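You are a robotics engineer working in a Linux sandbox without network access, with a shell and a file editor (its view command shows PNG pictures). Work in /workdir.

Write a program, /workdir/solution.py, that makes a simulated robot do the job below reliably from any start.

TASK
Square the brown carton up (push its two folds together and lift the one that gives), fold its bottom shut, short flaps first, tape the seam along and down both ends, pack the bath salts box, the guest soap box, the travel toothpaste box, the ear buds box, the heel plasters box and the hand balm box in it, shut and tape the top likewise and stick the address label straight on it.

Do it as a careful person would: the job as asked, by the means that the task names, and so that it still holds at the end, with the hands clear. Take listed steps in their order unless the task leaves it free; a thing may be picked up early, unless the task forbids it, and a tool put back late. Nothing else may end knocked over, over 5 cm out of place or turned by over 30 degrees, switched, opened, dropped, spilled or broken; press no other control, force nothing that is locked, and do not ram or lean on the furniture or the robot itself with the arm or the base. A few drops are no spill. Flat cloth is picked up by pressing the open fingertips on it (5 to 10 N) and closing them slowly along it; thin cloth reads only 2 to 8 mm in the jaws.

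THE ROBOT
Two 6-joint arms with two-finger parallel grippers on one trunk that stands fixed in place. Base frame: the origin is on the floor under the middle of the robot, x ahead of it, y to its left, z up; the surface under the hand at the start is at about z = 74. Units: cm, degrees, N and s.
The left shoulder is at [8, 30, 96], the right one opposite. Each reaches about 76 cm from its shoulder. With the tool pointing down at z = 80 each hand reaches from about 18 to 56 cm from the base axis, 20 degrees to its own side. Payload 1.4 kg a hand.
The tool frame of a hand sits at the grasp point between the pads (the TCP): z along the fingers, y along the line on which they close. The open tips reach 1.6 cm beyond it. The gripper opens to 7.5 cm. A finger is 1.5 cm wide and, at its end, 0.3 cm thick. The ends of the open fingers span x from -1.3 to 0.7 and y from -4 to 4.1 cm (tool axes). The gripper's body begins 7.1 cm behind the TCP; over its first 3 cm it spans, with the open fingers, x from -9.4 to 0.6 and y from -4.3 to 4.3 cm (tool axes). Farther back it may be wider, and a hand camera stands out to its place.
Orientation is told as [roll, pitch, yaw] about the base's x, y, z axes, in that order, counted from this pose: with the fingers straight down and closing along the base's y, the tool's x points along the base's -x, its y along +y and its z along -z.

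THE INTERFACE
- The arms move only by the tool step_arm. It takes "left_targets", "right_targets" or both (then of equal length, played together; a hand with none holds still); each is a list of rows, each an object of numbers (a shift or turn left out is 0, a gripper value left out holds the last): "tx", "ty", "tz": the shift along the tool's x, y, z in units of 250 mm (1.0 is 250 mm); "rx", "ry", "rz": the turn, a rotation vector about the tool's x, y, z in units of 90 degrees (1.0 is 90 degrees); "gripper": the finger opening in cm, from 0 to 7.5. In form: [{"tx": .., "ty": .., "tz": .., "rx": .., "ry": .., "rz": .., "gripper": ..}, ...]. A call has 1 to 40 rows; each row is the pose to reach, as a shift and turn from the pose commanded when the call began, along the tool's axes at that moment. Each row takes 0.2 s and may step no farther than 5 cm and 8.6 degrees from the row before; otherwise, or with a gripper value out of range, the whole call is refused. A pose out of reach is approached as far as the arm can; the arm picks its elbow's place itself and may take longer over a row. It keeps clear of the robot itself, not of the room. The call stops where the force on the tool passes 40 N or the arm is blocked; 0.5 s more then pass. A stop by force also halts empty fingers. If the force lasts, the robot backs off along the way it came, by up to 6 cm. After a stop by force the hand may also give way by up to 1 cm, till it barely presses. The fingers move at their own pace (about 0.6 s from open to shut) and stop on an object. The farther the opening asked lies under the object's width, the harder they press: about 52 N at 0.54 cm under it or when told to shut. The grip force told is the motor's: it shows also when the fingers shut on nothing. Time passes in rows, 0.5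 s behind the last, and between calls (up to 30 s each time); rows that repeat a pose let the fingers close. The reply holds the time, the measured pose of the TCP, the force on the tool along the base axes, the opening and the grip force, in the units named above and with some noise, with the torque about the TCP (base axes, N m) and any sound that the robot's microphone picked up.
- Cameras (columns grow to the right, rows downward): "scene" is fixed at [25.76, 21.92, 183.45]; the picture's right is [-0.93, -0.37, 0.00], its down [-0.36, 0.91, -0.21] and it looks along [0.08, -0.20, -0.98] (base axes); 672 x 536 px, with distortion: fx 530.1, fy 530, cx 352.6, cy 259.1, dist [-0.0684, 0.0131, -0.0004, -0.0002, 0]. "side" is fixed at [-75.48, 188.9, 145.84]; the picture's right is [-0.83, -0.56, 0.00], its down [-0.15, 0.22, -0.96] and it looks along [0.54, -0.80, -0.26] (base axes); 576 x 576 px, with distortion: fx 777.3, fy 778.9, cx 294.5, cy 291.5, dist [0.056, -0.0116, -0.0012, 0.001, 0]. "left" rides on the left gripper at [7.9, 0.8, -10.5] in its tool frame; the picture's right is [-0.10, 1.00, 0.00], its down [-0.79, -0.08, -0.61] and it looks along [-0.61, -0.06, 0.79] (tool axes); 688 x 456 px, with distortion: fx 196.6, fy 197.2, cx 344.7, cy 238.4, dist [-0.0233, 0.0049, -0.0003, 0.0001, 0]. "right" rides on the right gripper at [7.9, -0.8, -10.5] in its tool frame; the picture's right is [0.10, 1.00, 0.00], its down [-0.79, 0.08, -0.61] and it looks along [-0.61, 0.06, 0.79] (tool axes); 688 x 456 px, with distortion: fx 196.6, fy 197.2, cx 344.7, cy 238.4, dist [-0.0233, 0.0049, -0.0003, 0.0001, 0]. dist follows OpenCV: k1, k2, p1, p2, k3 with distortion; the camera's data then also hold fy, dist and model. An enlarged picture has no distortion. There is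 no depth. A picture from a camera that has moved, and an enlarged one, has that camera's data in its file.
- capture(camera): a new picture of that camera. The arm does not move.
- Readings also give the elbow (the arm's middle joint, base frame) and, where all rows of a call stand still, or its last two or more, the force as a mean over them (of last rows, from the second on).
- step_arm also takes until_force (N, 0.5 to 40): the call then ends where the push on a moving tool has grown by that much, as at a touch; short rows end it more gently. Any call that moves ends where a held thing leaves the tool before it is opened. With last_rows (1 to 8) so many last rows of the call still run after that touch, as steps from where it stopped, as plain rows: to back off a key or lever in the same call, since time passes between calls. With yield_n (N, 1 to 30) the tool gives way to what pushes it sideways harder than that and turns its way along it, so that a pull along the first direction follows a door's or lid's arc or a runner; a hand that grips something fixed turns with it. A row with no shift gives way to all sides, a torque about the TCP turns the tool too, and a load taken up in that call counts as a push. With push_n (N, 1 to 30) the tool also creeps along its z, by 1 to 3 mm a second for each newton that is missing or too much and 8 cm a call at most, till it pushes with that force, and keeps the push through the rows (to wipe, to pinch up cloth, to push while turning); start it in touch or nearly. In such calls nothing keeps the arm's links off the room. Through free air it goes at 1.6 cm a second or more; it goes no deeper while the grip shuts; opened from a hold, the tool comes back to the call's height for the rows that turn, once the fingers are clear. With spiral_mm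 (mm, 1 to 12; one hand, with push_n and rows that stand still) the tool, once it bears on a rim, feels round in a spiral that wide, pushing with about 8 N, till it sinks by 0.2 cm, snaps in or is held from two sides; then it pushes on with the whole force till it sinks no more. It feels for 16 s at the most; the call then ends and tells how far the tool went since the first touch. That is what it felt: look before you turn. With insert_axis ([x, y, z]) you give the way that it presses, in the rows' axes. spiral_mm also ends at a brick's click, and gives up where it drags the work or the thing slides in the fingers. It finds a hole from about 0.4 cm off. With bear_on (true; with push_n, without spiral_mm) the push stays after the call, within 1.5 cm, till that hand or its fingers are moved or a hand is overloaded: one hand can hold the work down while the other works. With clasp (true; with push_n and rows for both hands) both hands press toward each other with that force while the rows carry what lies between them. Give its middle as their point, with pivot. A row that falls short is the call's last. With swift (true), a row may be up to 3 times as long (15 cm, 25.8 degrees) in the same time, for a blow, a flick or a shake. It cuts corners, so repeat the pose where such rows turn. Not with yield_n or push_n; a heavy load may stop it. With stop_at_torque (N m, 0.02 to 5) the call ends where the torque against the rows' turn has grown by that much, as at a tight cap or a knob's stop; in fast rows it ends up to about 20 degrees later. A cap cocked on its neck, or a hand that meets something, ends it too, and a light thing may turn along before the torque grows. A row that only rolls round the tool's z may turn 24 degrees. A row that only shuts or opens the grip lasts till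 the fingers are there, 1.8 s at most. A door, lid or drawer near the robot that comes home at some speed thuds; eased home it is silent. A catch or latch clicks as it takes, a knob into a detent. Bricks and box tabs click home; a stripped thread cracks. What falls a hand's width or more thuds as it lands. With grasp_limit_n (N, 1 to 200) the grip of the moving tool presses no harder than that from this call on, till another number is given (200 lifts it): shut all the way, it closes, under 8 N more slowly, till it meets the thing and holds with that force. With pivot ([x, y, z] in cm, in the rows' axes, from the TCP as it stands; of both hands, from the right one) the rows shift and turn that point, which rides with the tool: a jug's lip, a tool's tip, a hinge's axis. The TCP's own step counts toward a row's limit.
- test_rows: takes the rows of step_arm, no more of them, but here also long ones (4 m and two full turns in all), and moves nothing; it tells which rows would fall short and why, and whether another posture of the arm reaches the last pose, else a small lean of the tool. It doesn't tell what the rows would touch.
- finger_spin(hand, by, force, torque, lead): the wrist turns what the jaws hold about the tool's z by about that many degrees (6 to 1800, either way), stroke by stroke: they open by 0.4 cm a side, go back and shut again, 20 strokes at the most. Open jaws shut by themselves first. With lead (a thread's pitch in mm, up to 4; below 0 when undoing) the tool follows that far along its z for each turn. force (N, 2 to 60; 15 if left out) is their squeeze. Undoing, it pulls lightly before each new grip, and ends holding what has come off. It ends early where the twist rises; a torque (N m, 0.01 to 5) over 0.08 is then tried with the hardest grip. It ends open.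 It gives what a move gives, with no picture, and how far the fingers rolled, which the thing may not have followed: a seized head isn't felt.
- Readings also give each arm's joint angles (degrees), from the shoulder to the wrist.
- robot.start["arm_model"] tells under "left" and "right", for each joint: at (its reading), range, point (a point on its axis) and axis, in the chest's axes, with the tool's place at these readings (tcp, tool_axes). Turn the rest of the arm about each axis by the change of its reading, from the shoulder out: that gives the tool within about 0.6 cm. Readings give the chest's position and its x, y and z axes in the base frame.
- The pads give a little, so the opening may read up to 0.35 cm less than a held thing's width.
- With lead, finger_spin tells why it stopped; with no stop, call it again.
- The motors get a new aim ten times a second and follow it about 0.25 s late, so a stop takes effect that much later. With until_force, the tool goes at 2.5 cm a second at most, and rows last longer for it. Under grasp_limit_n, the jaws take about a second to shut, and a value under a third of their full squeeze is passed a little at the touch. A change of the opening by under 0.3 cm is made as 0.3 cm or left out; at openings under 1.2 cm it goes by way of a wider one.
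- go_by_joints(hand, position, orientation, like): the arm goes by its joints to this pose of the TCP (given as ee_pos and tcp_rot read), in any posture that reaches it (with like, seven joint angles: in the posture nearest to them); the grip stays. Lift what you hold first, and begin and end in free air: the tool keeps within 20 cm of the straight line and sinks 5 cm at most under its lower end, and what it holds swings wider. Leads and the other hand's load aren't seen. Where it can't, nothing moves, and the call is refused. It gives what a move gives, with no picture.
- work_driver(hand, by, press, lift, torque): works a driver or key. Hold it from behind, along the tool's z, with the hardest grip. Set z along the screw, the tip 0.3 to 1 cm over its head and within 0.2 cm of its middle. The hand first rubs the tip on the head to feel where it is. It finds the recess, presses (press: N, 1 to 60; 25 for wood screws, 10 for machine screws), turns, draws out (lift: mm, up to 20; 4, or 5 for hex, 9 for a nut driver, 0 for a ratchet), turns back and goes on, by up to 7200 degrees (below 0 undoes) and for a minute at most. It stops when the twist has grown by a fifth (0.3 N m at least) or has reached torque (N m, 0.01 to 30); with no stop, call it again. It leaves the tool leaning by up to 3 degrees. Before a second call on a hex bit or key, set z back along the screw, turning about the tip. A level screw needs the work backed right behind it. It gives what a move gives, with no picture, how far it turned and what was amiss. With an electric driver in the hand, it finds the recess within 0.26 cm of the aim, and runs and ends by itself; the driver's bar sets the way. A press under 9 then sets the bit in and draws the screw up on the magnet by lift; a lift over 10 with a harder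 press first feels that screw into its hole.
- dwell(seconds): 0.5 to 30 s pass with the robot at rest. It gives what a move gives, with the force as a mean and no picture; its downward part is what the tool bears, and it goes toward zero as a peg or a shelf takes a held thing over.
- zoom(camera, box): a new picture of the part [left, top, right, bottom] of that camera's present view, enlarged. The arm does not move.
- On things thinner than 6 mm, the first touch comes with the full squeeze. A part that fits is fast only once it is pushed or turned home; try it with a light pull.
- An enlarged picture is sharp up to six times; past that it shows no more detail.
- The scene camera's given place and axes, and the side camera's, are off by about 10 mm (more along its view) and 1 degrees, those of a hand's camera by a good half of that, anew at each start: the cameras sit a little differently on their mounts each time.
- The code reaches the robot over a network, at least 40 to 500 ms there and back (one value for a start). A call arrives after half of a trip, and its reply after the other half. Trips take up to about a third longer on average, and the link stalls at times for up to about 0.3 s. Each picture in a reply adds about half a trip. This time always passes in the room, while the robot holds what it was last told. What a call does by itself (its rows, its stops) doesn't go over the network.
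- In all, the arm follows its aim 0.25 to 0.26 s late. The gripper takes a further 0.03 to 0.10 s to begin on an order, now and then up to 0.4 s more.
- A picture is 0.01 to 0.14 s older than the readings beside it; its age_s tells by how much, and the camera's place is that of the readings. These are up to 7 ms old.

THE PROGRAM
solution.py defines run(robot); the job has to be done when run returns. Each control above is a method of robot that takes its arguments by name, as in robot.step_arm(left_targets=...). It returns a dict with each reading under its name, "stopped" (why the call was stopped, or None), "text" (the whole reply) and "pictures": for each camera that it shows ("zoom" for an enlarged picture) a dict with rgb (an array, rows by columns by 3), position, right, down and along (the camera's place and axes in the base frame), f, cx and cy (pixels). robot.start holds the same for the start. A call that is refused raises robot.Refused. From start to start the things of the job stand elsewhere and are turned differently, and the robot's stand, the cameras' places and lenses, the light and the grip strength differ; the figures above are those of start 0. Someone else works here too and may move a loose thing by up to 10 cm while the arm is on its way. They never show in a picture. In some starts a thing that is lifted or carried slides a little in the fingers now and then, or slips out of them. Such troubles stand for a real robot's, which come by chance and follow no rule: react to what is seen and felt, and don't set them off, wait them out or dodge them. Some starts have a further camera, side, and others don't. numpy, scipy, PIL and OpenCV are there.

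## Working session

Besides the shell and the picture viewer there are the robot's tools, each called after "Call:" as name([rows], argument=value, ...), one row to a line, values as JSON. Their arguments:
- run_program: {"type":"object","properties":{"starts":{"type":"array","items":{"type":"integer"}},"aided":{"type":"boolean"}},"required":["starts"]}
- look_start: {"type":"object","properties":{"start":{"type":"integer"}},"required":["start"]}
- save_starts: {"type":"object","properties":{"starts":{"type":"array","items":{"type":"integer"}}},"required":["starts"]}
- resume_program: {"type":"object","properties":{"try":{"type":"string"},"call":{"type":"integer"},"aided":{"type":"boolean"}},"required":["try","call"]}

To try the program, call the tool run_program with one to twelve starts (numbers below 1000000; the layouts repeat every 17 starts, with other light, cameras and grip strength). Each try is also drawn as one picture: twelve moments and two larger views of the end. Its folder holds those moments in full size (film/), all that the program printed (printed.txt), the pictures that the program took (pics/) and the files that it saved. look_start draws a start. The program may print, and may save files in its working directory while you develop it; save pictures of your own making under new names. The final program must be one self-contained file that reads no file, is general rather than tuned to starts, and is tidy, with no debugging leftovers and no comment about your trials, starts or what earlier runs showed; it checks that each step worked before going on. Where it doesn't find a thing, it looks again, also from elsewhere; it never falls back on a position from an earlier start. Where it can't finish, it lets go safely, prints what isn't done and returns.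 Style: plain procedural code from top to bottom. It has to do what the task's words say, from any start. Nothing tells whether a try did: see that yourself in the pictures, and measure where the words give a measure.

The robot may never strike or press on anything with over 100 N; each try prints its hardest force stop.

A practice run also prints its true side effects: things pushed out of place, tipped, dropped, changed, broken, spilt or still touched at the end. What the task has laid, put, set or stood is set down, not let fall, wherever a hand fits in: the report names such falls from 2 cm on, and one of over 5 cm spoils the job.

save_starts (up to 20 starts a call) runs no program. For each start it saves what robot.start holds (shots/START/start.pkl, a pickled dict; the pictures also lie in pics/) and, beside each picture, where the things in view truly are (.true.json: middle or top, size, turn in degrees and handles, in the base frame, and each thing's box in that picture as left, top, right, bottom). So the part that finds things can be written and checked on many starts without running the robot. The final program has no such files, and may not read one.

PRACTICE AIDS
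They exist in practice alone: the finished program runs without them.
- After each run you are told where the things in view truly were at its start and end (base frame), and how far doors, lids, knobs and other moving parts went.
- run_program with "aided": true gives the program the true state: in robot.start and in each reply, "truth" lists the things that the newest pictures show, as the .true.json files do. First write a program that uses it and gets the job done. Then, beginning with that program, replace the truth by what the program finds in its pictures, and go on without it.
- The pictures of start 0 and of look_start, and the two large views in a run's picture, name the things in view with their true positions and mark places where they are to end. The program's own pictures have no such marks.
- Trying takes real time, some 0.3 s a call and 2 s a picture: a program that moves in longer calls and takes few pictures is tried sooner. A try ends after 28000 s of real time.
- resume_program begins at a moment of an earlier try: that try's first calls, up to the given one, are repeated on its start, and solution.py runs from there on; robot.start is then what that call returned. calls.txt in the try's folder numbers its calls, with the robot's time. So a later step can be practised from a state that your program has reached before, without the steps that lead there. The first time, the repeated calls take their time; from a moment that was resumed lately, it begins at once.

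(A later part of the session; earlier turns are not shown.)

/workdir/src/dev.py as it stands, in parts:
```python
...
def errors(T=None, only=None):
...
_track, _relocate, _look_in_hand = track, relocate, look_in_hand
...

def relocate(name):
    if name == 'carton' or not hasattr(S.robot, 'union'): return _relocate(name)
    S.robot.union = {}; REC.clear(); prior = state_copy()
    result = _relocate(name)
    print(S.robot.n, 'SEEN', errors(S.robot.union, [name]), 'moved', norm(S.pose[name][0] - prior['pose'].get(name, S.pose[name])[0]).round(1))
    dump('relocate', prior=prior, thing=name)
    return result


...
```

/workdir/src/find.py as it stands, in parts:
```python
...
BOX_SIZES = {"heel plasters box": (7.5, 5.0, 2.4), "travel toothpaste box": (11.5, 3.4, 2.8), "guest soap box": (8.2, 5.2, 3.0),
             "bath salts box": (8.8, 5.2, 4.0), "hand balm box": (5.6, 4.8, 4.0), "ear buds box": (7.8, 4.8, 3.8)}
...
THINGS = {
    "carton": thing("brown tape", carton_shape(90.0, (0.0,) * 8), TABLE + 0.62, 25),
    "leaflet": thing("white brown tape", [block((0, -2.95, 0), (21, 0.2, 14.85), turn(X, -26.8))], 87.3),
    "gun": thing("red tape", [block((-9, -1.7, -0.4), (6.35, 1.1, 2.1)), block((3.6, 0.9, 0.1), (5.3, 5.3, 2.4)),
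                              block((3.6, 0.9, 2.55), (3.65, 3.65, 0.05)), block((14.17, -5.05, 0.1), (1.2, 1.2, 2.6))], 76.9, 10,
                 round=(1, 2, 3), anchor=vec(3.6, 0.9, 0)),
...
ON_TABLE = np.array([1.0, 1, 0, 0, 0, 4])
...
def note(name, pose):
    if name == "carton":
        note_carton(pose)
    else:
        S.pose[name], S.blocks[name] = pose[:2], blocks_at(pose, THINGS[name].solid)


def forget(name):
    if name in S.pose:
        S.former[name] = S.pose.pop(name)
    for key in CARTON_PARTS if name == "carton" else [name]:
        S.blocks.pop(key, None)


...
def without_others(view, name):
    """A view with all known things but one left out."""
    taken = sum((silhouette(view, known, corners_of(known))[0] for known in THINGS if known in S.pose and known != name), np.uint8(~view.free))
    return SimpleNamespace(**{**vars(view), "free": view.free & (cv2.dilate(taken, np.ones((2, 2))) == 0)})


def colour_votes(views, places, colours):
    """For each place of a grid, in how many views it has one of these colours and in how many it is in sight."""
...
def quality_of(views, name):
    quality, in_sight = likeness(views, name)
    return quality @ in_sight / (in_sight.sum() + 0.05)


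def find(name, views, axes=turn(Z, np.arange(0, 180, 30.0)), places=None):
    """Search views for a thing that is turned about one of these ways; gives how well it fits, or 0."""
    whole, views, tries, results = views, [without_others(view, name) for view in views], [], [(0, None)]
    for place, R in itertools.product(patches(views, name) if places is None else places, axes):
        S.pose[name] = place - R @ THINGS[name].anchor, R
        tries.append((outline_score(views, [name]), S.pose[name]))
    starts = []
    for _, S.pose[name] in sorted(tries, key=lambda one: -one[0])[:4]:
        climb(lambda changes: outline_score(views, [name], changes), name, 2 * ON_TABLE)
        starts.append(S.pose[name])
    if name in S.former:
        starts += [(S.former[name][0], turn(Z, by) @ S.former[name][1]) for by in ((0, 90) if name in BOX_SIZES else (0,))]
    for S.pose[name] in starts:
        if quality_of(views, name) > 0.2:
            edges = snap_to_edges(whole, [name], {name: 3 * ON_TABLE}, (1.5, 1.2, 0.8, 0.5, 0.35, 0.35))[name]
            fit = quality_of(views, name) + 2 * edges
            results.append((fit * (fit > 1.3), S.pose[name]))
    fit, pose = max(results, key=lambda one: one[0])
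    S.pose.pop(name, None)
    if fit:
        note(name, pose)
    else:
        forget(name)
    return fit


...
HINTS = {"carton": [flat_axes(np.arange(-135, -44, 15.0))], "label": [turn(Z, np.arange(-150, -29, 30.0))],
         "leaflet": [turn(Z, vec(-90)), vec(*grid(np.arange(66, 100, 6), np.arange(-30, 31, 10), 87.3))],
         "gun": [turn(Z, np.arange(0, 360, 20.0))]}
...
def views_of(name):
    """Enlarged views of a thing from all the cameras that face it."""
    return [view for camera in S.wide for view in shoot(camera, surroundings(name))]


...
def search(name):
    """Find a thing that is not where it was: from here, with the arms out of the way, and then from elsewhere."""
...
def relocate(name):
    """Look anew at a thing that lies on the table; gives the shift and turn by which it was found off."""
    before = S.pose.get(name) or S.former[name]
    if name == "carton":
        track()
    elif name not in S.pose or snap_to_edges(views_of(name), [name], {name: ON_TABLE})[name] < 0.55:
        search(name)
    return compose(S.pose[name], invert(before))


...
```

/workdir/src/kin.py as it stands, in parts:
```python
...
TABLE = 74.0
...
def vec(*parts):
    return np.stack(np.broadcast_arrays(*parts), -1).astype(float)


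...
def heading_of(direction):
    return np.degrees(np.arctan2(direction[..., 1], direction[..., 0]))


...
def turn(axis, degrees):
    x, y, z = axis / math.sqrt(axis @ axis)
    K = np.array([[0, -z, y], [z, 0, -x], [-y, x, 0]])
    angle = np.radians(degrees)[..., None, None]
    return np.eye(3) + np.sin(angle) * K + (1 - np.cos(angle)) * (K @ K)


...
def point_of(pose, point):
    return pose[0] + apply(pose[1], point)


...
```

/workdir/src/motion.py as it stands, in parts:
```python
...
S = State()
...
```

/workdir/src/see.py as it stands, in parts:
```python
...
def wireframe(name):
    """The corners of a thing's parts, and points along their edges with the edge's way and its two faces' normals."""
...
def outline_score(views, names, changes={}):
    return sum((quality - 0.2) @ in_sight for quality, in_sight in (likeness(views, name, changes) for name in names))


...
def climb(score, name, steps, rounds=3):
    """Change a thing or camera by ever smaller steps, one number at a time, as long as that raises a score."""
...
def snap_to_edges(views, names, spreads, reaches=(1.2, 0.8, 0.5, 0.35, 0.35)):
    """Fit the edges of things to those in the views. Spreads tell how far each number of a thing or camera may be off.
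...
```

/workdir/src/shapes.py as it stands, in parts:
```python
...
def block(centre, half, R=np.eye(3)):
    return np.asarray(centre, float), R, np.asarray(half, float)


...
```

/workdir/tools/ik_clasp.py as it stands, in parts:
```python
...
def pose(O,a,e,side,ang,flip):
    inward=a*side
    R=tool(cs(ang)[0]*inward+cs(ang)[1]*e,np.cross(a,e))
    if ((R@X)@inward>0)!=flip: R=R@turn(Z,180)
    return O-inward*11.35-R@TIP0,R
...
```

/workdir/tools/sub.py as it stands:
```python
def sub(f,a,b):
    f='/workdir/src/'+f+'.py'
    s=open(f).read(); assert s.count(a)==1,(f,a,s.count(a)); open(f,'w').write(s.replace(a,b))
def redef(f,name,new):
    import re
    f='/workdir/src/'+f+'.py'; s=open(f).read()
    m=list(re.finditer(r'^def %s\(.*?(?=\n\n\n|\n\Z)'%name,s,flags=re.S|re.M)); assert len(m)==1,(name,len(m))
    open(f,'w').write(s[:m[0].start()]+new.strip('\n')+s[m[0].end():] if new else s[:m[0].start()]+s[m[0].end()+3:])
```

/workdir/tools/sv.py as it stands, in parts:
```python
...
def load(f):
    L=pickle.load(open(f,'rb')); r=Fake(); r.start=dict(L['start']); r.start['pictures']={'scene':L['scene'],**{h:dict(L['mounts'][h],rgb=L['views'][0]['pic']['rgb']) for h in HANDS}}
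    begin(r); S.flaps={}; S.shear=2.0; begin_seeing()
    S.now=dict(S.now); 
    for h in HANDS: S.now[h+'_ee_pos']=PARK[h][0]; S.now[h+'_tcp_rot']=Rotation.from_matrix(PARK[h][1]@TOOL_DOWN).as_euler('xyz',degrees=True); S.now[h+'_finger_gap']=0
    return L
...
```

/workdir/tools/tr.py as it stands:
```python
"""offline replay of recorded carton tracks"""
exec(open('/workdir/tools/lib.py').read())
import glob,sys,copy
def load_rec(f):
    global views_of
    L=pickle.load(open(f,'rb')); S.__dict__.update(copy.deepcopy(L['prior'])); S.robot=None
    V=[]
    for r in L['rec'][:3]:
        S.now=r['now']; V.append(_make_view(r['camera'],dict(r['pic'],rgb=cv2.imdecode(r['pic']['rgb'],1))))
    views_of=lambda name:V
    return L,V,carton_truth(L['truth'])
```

View /workdir/tmp/a.png

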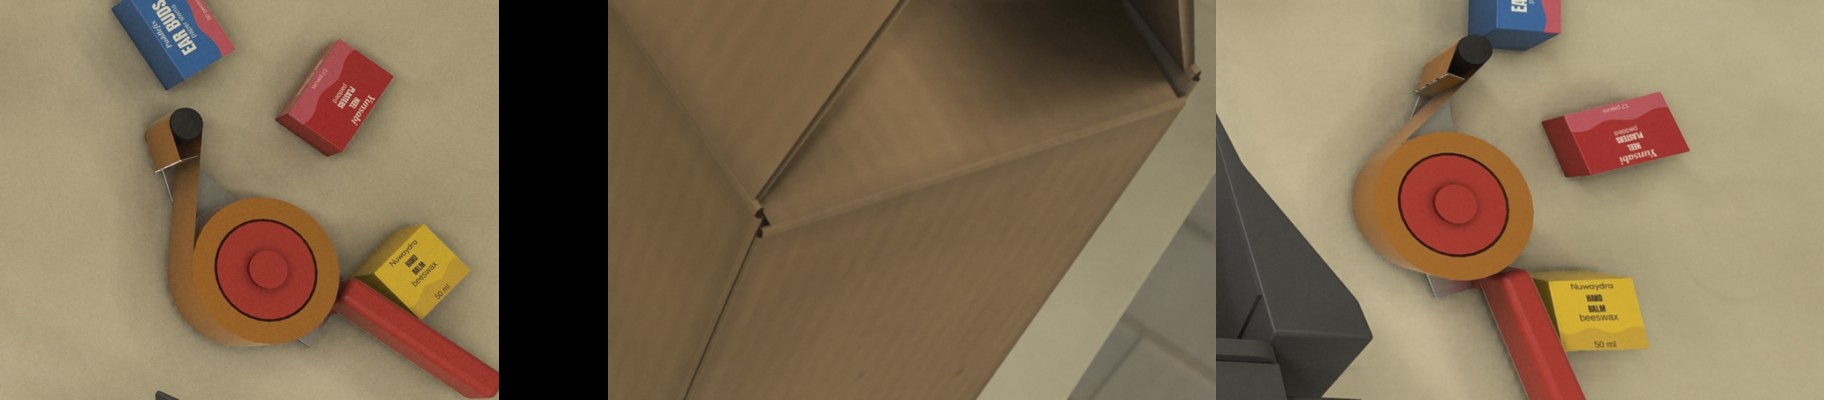

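```bash
cd /workdir; export OMP_NUM_THREADS=1 OPENBLAS_NUM_THREADS=1; cat tools/lib.py | head -12; cat > tmp/v1.py <<'E'
exec(open('/workdir/tools/tr.py').read().split("if __name__")[0])
print=say
L,V,T=load_rec('runs/104_start8/rec_0371_relocate.pkl')
t=L['truth'].get('red tape gun'); print(t['centre'],t['yaw'],t.get('tilt'))
print('prior',S.pose['gun'][0],heading_of(S.pose['gun'][1][:,0]))
print(snap_to_edges(V,['gun'],{'gun':ON_TABLE}),quality_of([without_others(v,'gun') for v in V],'gun'))
print(errors(L['truth']))
forget('gun'); t0=time.time(); print(find('gun',V,*HINTS['gun']),time.time()-t0); print(errors(L['truth'],['gun']))
print(snap_to_edges(V,['gun'],{'gun':ON_TABLE}),quality_of([without_others(v,'gun') for v in V],'gun'))
import glob
for f in sorted(glob.glob('runs/104_start*/rec_*_relocate.pkl')):
    L=pickle.load(open(f,'rb'))
    if L['thing']=='gun' and len(L['rec'])<=3:
        L,V,T=load_rec(f); e=snap_to_edges(V,['gun'],{'gun':ON_TABLE})['gun']; print(f[5:25],len(V),round(e,2),round(quality_of([without_others(v,'gun') for v in V],'gun'),2),end=' | ')
E
python3 tmp/v1.py
```

```text
import os
os.chdir('/workdir')
_src=''.join(open(f'src/{p}.py').read() for p in open('src/ORDER').read().split())+open('src/dev.py').read()
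exec(compile(_src,'lib','exec'))
S.flaw={h:np.zeros(18) for h in HANDS}; S.goal,S.load,S.carried,S.pose,S.blocks,S.flaps,S.held,S.grip=({} for _ in range(8))

def sheet(ims,cols,h=400,out='/workdir/tmp/a.png'):
    from PIL import Image
    ims=[np.clip(i,0,255).astype(np.uint8) for i in ims]
    ims=[cv2.resize(i,(int(i.shape[1]*h/i.shape[0]),h),interpolation=cv2.INTER_AREA) for i in ims]
    w=max(i.shape[1] for i in ims); ims=[np.pad(i,((0,0),(0,w-i.shape[1]),(0,0))) for i in ims]
    ims+=[ims[0]*0]*(-len(ims)%cols)
[51.6, -51.5, 76.9] 72.0 0
prior [ 55.43 -48.61  76.9 ] 153.38575027970512
{'gun': 0.6091954022988506} 0.647634363210846
bath  0.2,0.3,0|carto 0.1,-0.1,-0|ear b 0.4,-0.2,-1|guest 0.2,0.2,0|gun 3.8,2.9,82|hand  -0.1,0.1,-1|heel  0.1,-0.1,-0|label 0.3,0.2,-0|trave 0.1,0.1,0
2.075758805398534 0.2344374656677246
gun -3.0,5.4,-115
{'gun': 0.7122302158273381} 0.6881969433557507
104_start0/rec_0065_ 1 0.75 0.64 | 104_start0/rec_0069_ 2 0.76 0.56 | 104_start0/rec_0081_ 2 0.81 0.67 | 104_start1/rec_0066_ 2 0.62 0.64 | 104_start1/rec_0070_ 2 0.74 0.62 | 104_start1/rec_0082_ 2 0.79 0.64 | 104_start1/rec_0357_ 2 0.81 0.62 | 104_start1/rec_0361_ 2 0.8 0.55 | 104_start1/rec_0428_ 2 0.81 0.65 | 104_start1/rec_0432_ 2 0.84 0.55 | 104_start1/rec_0499_ 2 0.83 0.67 | 104_start1/rec_0503_ 2 0.82 0.55 | 104_start1/rec_0570_ 2 0.81 0.67 | 104_start1/rec_0574_ 2 0.8 0.55 | 104_start14/rec_0066 2 0.7 0.72 | 104_start14/rec_0070 2 0.77 0.62 | 104_start14/rec_0082 2 0.81 0.72 | 104_start14/rec_0589 2 0.75 0.68 | 104_start14/rec_0593 2 0.73 0.61 | 104_start14/rec_0660 2 0.72 0.71 | 104_start14/rec_0664 2 0.72 0.61 | 104_start14/rec_1119 2 0.74 0.67 | 104_start14/rec_1123 2 0.75 0.61 | 104_start14/rec_1188 2 0.71 0.7 | 104_start14/rec_1192 2 0.75 0.6 | 104_start14/rec_1257 2 0.67 0.71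 | 104_start14/rec_1261 2 0.74 0.61 | 104_start14/rec_1326 2 0.7 0.7 | 104_start14/rec_1330 2 0.77 0.61 | 104_start2/rec_0066_ 2 0.74 0.71 | 104_start2/rec_0070_ 2 0.66 0.6 | 104_start2/rec_0082_ 2 0.8 0.63 | 104_start5/rec_0066_ 2 0.71 0.63 | 104_start5/rec_0070_ 2 0.79 0.59 | 104_start5/rec_0082_ 2 0.79 0.49 | 104_start8/rec_0066_ 2 0.67 0.69 | 104_start8/rec_0070_ 2 0.73 0.61 | 104_start8/rec_0082_ 2 0.8 0.64 | 104_start8/rec_0348_ 2 0.83 0.58 | 104_start8/rec_0352_ 2 0.85 0.59 | 104_start8/rec_0371_ 3 0.61 0.65 | 104_start8/rec_0382_ 3 0.69 0.66 | 104_start8/rec_0393_ 3 0.65 0.66 | 
```

```bash
cd /workdir; sed -n 1,324p src/see.py | grep -v "^$" | sed -n 60,290p
```

```text
        rgb = cv2.undistort(rgb, lens, np.array(picture["dist"], float))
    q = None if camera == "scene" else inverse(camera, *compose(told_pose(picture), invert(S.mount[camera])))
    view = SimpleNamespace(camera=camera, q=q, placed=[None], shares={}, lens=lens, rgb=cv2.GaussianBlur(rgb.astype(np.float32), (0, 0), 0.6) + 8)
    scale = COARSE / max(rgb.shape[:2])
    small = cv2.resize(np.log(view.rgb), None, fx=scale, fy=scale, interpolation=cv2.INTER_AREA)
    view.coarse = np.array([[scale, 0, scale / 2 - 0.5], [0, scale, scale / 2 - 0.5], [0, 0, 1]]) @ lens
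    pose = view_pose(view)
    view.rays = rays(view.coarse, pose, vec(*np.indices(small.shape[:2])[::-1]))
    view.free = ~behind_arms(pose[0], view.rays)
    spots = pose[0] + view.rays * (TABLE - pose[0][2]) / np.minimum(view.rays[..., 2:], -0.01)
    on_table = view.free & (abs(spots[..., :2] - (48, 0)) < (14, 60)).all(-1)
    if "dist" in picture:
        S.white[camera] = table_colour(small[on_table], S.white.get(camera, S.white.get("scene")))
    entries = np.array([entry[1:] for entry in PALETTE])
    spreads = entries[:, (3, 3, 4)]
    cost = (((hues(small - S.white[camera])[..., None, :] - entries[:, :3]) / spreads) ** 2).sum(-1) / 2 + np.log(spreads).sum(1)
    odds = np.exp(cost.min(-1, keepdims=True) - cost)
    view.colours = (odds / odds.sum(-1, keepdims=True)).astype(np.float32)
    return view
def shoot(camera, around=None):
    """A list with the camera's view, enlarged round some points if these are given; empty if they lie outside it."""
    if around is None:
        return [make_view(camera, S.robot.capture(camera=camera)["pictures"][camera])]
    q = None if camera == "scene" else inverse(camera, *read_pose(camera))
    pixels, depth = project(lens_of(S.wide[camera]), camera_pose(camera, q), around)
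    size = np.array(S.wide[camera]["rgb"].shape[1::-1])
    middle, half = (pixels.min(0) + pixels.max(0)) / 2, np.maximum(np.ptp(pixels, axis=0) / 2, size / 12)
    low, high = np.clip([middle - half, middle + half], 0, size).astype(int)
    if (high - low).min() < 30 or depth.max() < 5:
        return []
    return [make_view(camera, S.robot.zoom(camera=camera, box=[*map(int, low), *map(int, high)])["pictures"]["zoom"])]
def share_of(view, colours):
    """For each coarse pixel, how sure it is to have one of these colours."""
    if colours not in view.shares:
        view.shares[colours] = view.colours @ np.array([entry[0] in colours for entry in PALETTE], np.float32)
    return view.shares[colours]
# ---------------------------------------------------------------- fitting things to pictures
# A thing is a list of parts, each a block or the cylinder within one. A change of a thing holds a shift and a turn
# in the room's axes, and for the carton also changes of its shear and of its eight flaps; a camera's adds to its flaw.
FLAPS = tuple((face, end) for end in ENDS for face in SHORT_FACES + LONG_FACES)
@functools.lru_cache(64)
def carton_shape(shear, angles):
    return [one for blocks in carton_parts(dict(zip(FLAPS, angles)), shear).values() for one in blocks]
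def changed(name, change):
    """A thing's pose after a change, and the carton's shear and flaps."""
    change = np.r_[change, np.zeros(15)][:15]
    pose = S.pose[name][0] + change[:3], from_rotvec(np.radians(change[3:6])) @ S.pose[name][1]
    folds = S.shear + change[6], tuple(S.flaps.get(flap, 0.0) + more for flap, more in zip(FLAPS, change[7:]))
    return (on_table(pose, carton_shape(*folds)) if name == "carton" else pose, *folds)
def parts_of(name, changes={}):
    """Places, axes and half sizes of a thing's parts."""
    pose, *folds = changed(name, changes.get(name, 0.0))
    places, axes, halves = map(np.array, zip(*(carton_shape(*folds) if name == "carton" else THINGS[name].parts)))
    return (*compose(pose, (places, axes)), halves)
@functools.cache
def wireframe(name):
    """The corners of a thing's parts, and points along their edges with the edge's way and its two faces' normals."""
    corners, samples = [], []
    for k, (_, _, half) in enumerate(THINGS[name].parts):
        sides = 24 if k in THINGS[name].round else 4
        normals = toward(np.arange(sides) * 360 / sides)
        ring = toward((np.arange(sides) + 0.5) * 360 / sides) / cos_sin(180 / sides)[0] * half
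        corners += [(k, *(corner + z * Z)) for corner in ring for z in (-half[2], half[2])]
        edges = [(ring[i - 1] + up * half, ring[i] + up * half, normals[i], up) for i in range(sides) for up in (Z, -Z)]
        edges += [(ring[i - 1] - Z * half, ring[i - 1] + Z * half, normals[i - 1], normals[i]) for i in range(sides)]
        for a, b, first, second in edges:
            count = round(norm(b - a) / 1.0)
            samples += [(k, *(a + (b - a) * (i + 1) / (count + 1)), *unit(b - a), *first, *second) for i in range(count)]
    corners, samples = np.array(corners), np.array(samples)
    return (corners[:, 0].astype(int), corners[:, 1:]), (samples[:, 0].astype(int), *samples[:, 1:].reshape(-1, 4, 3).swapaxes(0, 1))
def corners_of(name, changes={}):
    part, points = wireframe(name)[0]
    return point_of(pick(parts_of(name, changes), part), points)
def silhouette(view, name, corners, changes={}):
    """A coarse mask of a thing, its area with what lies outside the view, and its pixels to a cm."""
    (pixels, depth), part = project(view.coarse, view_pose(view, changes), corners), wireframe(name)[0][0]
    mask, pixels = np.zeros(view.free.shape, np.uint8), (pixels * 8).astype(np.int32)
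    for k in range(part[-1] + 1) if depth.max() > 3 else ():
        cv2.fillConvexPoly(mask, cv2.convexHull(pixels[part == k]), 1, shift=3)
    return mask, cv2.contourArea(cv2.convexHull(pixels)) / 64, view.coarse[0, 0] / depth.mean()
def likeness(views, name, changes={}):
    """For each view, how well a thing's colours fill its outline and end there, and how much of the outline is in sight."""
    corners, results = corners_of(name, changes), []
    for view in views:
        mask, whole, scale = silhouette(view, name, corners, changes)
        width = 2 * max(1, round(min(1.5 * scale, 8))) + 1
        share = share_of(view, THINGS[name].colours)
        inside, ring = share[(mask > 0) & view.free], share[(cv2.dilate(mask, np.ones((width, width), np.uint8)) > mask) & view.free]
        in_sight = min(1.0, len(inside) / (whole + 1)) * min(1.0, whole / 150)
        results.append((inside.mean() - ring.mean(), in_sight) if len(inside) and len(ring) else (0, 0))
    return np.array(results).T
def outline_score(views, names, changes={}):
    return sum((quality - 0.2) @ in_sight for quality, in_sight in (likeness(views, name, changes) for name in names))
def accept(changes):
    for name, change in changes.items():
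        if name in S.flaw:
            S.flaw[name] = S.flaw[name] + change
            continue
        pose, shear, angles = changed(name, change)
        if name == "carton":
            S.shear, S.flaps = shear, dict(zip(FLAPS, angles))
        note(name, pose)
def climb(score, name, steps, rounds=3):
    """Change a thing or camera by ever smaller steps, one number at a time, as long as that raises a score."""
    change = np.zeros(len(steps))
    best = score({name: change})
    for moves in [np.diag(steps)[np.nonzero(steps)] / 2 ** k for k in range(rounds)]:
        for _ in range(8):
            before = best
            for trial in (*moves, *-moves):
                value = score({name: change + trial})
                if value > best:
                    best, change = value, change + trial
            if best == before:
                break
    accept({name: change})
    return best
def obstructed(eye, points, blocks):
    """For each point and block, whether the block lies in the way from the eye to the point."""
    places, axes, halves = blocks
    start = apply(transposed(axes), eye - places)
    way = np.einsum("nj,mjk->nmk", points - eye, axes)
    way[abs(way) < 1e-9] = 1e-9
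    ends = (np.array([-1, 1])[:, None, None, None] * (halves + 0.06) - start) / way
    enter, leave = ends.min(0).max(-1), ends.max(0).min(-1)
    return (enter < leave) & (enter < 1) & (leave > 0)
def edge_points(name, changes={}):
    part, points = wireframe(name)[1][:2]
    return point_of(pick(parts_of(name, changes), part), points)
def edge_profiles(view, name, changes, reach, others):
    """For the points in sight on the outlines of a thing's parts: their numbers, the places across the edge that are
    looked at, the change of colour at each, the edge's normal and the pixels to a cm."""
    pose, parts = view_pose(view, changes), parts_of(name, changes)
    part, points, *directions = wireframe(name)[1]
    points = point_of(pick(parts, part), points)
    way, first, second = (apply(parts[1][part], direction) for direction in directions)
    sight = points - pose[0]
    pixels, depth = project(view.lens, pose, points)
    size = np.array(view.rgb.shape[1::-1])
    faces = np.sum([(normal * sight).sum(1) < 0 for normal in (first, second)], 0)
    shown = (faces == 1) | (faces == 2) & (name in BOX_SIZES)
    k = np.nonzero(shown & (depth > 4) & (abs(pixels - size / 2) < size / 2 - 4).all(1))[0]
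    column, row = (pixels[k] / size * view.free.shape[::-1]).astype(int).T
    k = k[view.free[row, column]]
    hidden = obstructed(pose[0], points[k], [np.concatenate(pair) for pair in zip(parts, others)])
    hidden[np.arange(len(k)), part[k]] = False
    k = k[~hidden.any(1)]
    along = unit(project(view.lens, pose, points[k] + 0.05 * way[k])[0] - pixels[k] + 1e-9)
    normal, scale = along[:, ::-1] * (-1, 1), view.lens[0, 0] / depth[k]
    line = pixels[k, None] + (np.maximum(reach * scale, 3.0)[:, None] * np.linspace(-1, 1, 25))[..., None] * normal[:, None]
    strip = (line + np.array([-0.25, 0, 0.25])[:, None, None, None] * (scale[:, None] * along)[:, None]).astype(np.float32)
    colours = sum(cv2.remap(view.rgb, places, None, cv2.INTER_LINEAR, borderMode=cv2.BORDER_REPLICATE) for places in strip) if len(k) else np.ones((0, 25, 3))
    slope = ndimage.gaussian_filter1d(colours / colours.mean(1, keepdims=True), 1.2, axis=1, order=1, mode="nearest")
    return k, line, norm(hues(slope) * (6.0, 4.5, 1.5)), normal, scale
def others_than(name):
    """The blocks that may hide a thing."""
    blocks = [STAND, MAST] + [one for key, blocks in S.blocks.items() for one in blocks if key != name and not (name == "carton" and key in CARTON_PARTS)]
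    return [np.array(part) for part in zip(*blocks)]
def edge_matches(view, name, changes, reach, others):
    """Where the picture has an edge near each point in sight: its number, the edge's place and normal, and its pixels to a cm."""
    k, line, contrast, normal, scale = edge_profiles(view, name, changes, reach, others)
    peaks = (contrast >= np.roll(contrast, 1, 1)) & (contrast >= np.roll(contrast, -1, 1)) & (contrast > 0.03)
    best = (peaks * contrast / (contrast + 0.15) * (1 - 0.7 * np.linspace(-1, 1, 25) ** 2))[:, 1:-1].argmax(1) + 1
    rows = np.arange(len(k))
    before, at, after = (contrast[rows, best + i] for i in (-1, 0, 1))
    finer = np.clip(0.5 * (before - after) / np.minimum(before - 2 * at + after, -1e-9), -0.5, 0.5)
    found = line[rows, best] + finer[:, None] * (line[:, 1] - line[:, 0])
    return (*pick((k, found, normal, scale), peaks[rows, best]), len(k))
def snap_to_edges(views, names, spreads, reaches=(1.2, 0.8, 0.5, 0.35, 0.35)):
    """Fit the edges of things to those in the views. Spreads tell how far each number of a thing or camera may be off.
    Gives for each thing the share of its edges in sight that were found in their places."""
    changes = {name: np.zeros(len(spread)) for name, spread in spreads.items()}
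    unknowns = [(name, k) for name, spread in spreads.items() for k in np.nonzero(spread)[0]]
    others = {name: others_than(name) for name in names}
    def misses(changes):
        points = {name: edge_points(name, changes) for name in names}
        poses = [view_pose(view, changes) for view in views]
        return np.concatenate([((project(views[i].lens, poses[i], points[name][k])[0] - found) * normal).sum(1) / scale
                               for (i, name), (k, found, normal, scale, _) in matches.items()])
    for reach in reaches:
        matches = {(i, name): edge_matches(view, name, changes, reach, others[name]) for i, view in enumerate(views) for name in names}
        errors = np.concatenate([np.hypot(EDGE_ERROR, PIXEL_ERROR / match[3]) for match in matches.values()])
        miss = misses(changes)
        slopes = np.array([misses({**changes, name: changes[name] + 0.01 * (np.arange(len(changes[name])) == k)}) - miss for name, k in unknowns]).T / 0.01
        firmness = np.array([spreads[name][k] ** -2.0 for name, k in unknowns])
        pull = firmness * [changes[name][k] + (S.flaw[name][k] if name in S.flaw else 0) for name, k in unknowns]
        step = np.zeros(len(unknowns))
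        for _ in range(4):
            weights = 1 / (errors ** 2 * (1 + ((miss + slopes @ step) / np.maximum(reach / 4, errors / 2.5)) ** 2))
            step = -np.linalg.solve(slopes.T * weights @ slopes + np.diag(firmness), slopes.T * weights @ miss + pull)
        for (name, k), more in zip(unknowns, step):
            changes[name][k] += more
    owner = np.concatenate([[name] * len(match[0]) for (_, name), match in matches.items()])
    fine = abs(misses(changes)) < 1.2 * errors
    accept(changes)
    return {name: fine[owner == name].sum() / (10 + sum(match[-1] for key, match in matches.items() if key[1] == name)) for name in names}
```

```bash
cd /workdir; export OMP_NUM_THREADS=1 OPENBLAS_NUM_THREADS=1; cat > tmp/e.py <<'E'
exec(open('/workdir/tools/sub.py').read())
sub('find','''def find(name, views, axes''','''def handle_votes(views):
    """In how many views the gun's handle is red where it is taken to be, less those in which it is not."""
    places = point_of(S.pose["gun"], vec(np.linspace(-14, -5, 10)[None], -1.7, 1.2))
    return (colour_votes(views, places, "red") @ (2, -1)).mean()


def spin_gun(views):
    """Turn the gun about its roll to where the handle is seen."""
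    roll, poses = point_of(S.pose["gun"], THINGS["gun"].anchor), []
    for R in turn(Z, np.arange(0, 360, 3.0)):
        S.pose["gun"] = roll - R @ THINGS["gun"].anchor, R
        poses.append((handle_votes(views), S.pose["gun"]))
    S.pose["gun"] = max(poses, key=lambda one: one[0])[1]


def find(name, views, axes''')
sub('find','''        climb(lambda changes: outline_score(views, [name], changes), name, 2 * ON_TABLE)
        starts.append(S.pose[name])
''','''        climb(lambda changes: outline_score(views, [name], changes), name, 2 * ON_TABLE)
        if name == "gun":
            spin_gun(views)
        starts.append(S.pose[name])
''')
sub('find','''            results.append((fit * (fit > 1.3), S.pose[name]))''','''            results.append((fit * (fit > 1.3 and (name != "gun" or handle_votes(views) > 0.15)), S.pose[name]))''')
sub('find','''    elif name not in S.pose or snap_to_edges(views_of(name), [name], {name: ON_TABLE})[name] < 0.55:
        search(name)
''','''    elif name not in S.pose or not still_there(name):
        search(name)
''')
sub('find','''def relocate(name):''','''def still_there(name):
    views = views_of(name)
    return snap_to_edges(views, [name], {name: ON_TABLE})[name] > 0.55 and (name != "gun" or handle_votes(views) > -0.2)


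def relocate(name):''')
E
python3 tmp/e.py; cat > tmp/v1.py <<'E'
exec(open('/workdir/tools/tr.py').read().split("if __name__")[0])
print=say
L,V,T=load_rec('runs/104_start8/rec_0371_relocate.pkl')
print(handle_votes(V))
forget('gun'); t0=time.time(); print(find('gun',V,*HINTS['gun']),time.time()-t0); print(errors(L['truth'],['gun']),handle_votes(V))
import glob
for f in sorted(glob.glob('runs/104_start*/rec_*_relocate.pkl'))[::2]:
    L=pickle.load(open(f,'rb'))
    if L['thing']=='gun' and len(L['rec'])<=3:
        L,V,T=load_rec(f); e=still_there('gun'); h=handle_votes(V); forget('gun'); S.former.pop('gun'); fit=find('gun',V,*HINTS['gun']);print(f[14:25],e,round(h,2),round(fit,1),errors(L['truth'],['gun']),end=' | ')
E
python3 tmp/v1.py; grep -n "PALETTE =" -A14 src/see.py
```

```text
0.8773826013648431
2.143624610028595 0.359041690826416
gun -0.1,-0.1,-0 1.6306387424468993
0/rec_0065_ True 0.88 2.1  | 0/rec_0081_ True 0.0 0 gun MISSING | 1/rec_0070_ True 1.1 2.1 gun 0.1,-0.2,-0 | 1/rec_0357_ True 0.24 0 gun MISSING | 1/rec_0428_ True 0.31 0 gun MISSING | 1/rec_0499_ True 0.22 0 gun MISSING | 1/rec_0570_ True 0.65 2.3 gun -0.1,-0.2,-1 | 14/rec_0066 True 1.96 2.1  | 14/rec_0082 True 0.0 0 gun MISSING | 14/rec_0589 True 0.0 0 gun MISSING | 14/rec_0664 True 0.8 2.1 gun -0.0,-0.3,1 | 14/rec_1119 True 0.0 0 gun MISSING | 14/rec_1188 True 0.0 0 gun MISSING | 14/rec_1257 True 0.02 0 gun MISSING | 14/rec_1326 True 0.0 0 gun MISSING | 2/rec_0066_ True 1.98 2.2 gun -0.1,-0.1,-1 | 2/rec_0082_ True 0.0 0 gun MISSING | 5/rec_0066_ True 1.96 2.1  | 5/rec_0082_ True 0.0 0 gun MISSING | 8/rec_0066_ True 0.81 2.0  | 8/rec_0082_ True 0.12 0 gun MISSING | 8/rec_0352_ True 0.95 2.3 gun 0.0,-0.1,-0 | 8/rec_0382_ True 0.67 2.1 gun -0.1,-0.1,-0 | 6:PALETTE = [("table", 0.0, 0.01, -0.08, 0.04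, 0.2), ("table", 0.02, 0.05, -0.5, 0.05, 0.25), ("floor", 0.24, 0.0, -0.45, 0.06, 0.4),
7-           ("dark", -0.07, -0.18, -1.3, 0.09, 0.4), ("white", -0.05, -0.12, 0.15, 0.04, 0.2),
8-           ("brown", 0.16, 0.17, -0.4, 0.05, 0.3), ("brown", 0.24, 0.28, -1.1, 0.07, 0.4), ("tape", 0.45, 0.65, -0.7, 0.13, 0.4),
9-           ("red", 1.1, -0.12, -1.4, 0.2, 0.5), ("pink", 0.58, -0.22, -0.75, 0.12, 0.45), ("purple", 0.23, -0.66, -0.85, 0.12, 0.45),
10-           ("blue", -0.5, -0.55, -0.75, 0.13, 0.45), ("yellow", 0.14, 1.0, -0.3, 0.16, 0.4), ("green", -0.28, 0.22, -0.45, 0.12, 0.45)]
11-COARSE = 170
12-PIXEL_ERROR, EDGE_ERROR = 1.2, 0.15
13-
14-
15-def told_pose(picture):
16-    return np.array(picture["position"], float), axes_of(*(unit(np.array(picture[key], float)) for key in ("right", "down", "along")))
17-
18-
19-def lens_of(picture):
20-    return np.array([[picture["f"], 0, picture["cx"]], [0, picture.get("fy", picture["f"]), picture["cy"]], [0, 0, 1]], float)
```

```bash
cd /workdir; export OMP_NUM_THREADS=1 OPENBLAS_NUM_THREADS=1; cat > tmp/v2.py <<'E'
exec(open('/workdir/tools/tr.py').read().split("if __name__")[0])
print=say
ORIG=dict(BOX_SIZES)
def resize(name,size):
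    BOX_SIZES[name]=size; THINGS[name].parts=THINGS[name].solid=[block((0,0,0),np.array(size)/2)]; THINGS[name].height=TABLE+size[2]/2; wireframe.cache_clear()
rows=[]
for f in sorted(glob.glob('runs/104_start*/rec_*_relocate.pkl')):
    L=pickle.load(open(f,'rb')); name=L['thing']
    if name in ORIG and len(L['rec'])<=3 and name in L['prior']['pose'] and name in L['truth']:
        L,V,T=load_rec(f); p=S.pose[name]; l,w,h=ORIG[name]; out=[]
        for size,R in (((l,w,h),0),((l,h,w),0),((w,h,l),0),((w,h,l),90)):
            resize(name,size); note(name,(p[0]*(1,1,0)+THINGS[name].height*Z,p[1]@turn(Z,R)))
            out.append(snap_to_edges(V,[name],{name:2*ON_TABLE},(1.5,1.2,0.8,0.5,0.35,0.35))[name])
        resize(name,ORIG[name])
        side=abs(L['truth'][name]['centre'][2]-TABLE-h/2)>0.15
        rows.append((side,name[:5],f[14:24],len(V),*np.round(out,2)))
for r in rows:
    if r[0] or r[4]<0.65 or max(r[5:])>r[4]-0.1: print(*r)
a=np.array([r[4:] for r in rows if not r[0]]); print(len(a),np.percentile(a,[5,50,95],axis=0))
E
python3 tmp/v2.py
```

```text
False heel  1/rec_0085 2 0.67 0.58 0.42 0.46
False hand  14/rec_011 3 0.66 0.57 0.54 0.37
False hand  14/rec_092 3 0.66 0.51 0.57 0.53
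False hand  2/rec_0085 2 0.82 0.54 0.75 0.57
False hand  2/rec_0100 2 0.59 0.56 0.63 0.69
True trave 2/rec_0166 3 0.56 0.81 0.38 0.42
True trave 2/rec_0175 3 0.64 0.92 0.36 0.3
True trave 2/rec_0196 3 0.6 0.92 0.32 0.35
True trave 2/rec_0286 3 0.57 0.87 0.33 0.3
True trave 2/rec_0311 3 0.61 0.88 0.26 0.26
True trave 5/rec_0169 3 0.64 0.8 0.36 0.3
True trave 5/rec_0224 3 0.58 0.85 0.25 0.22
False hand  5/rec_0303 2 0.56 0.68 0.62 0.53
64 [[0.66 0.42 0.37 0.37]
 [0.83 0.55 0.47 0.46]
 [0.92 0.67 0.62 0.61]]
```

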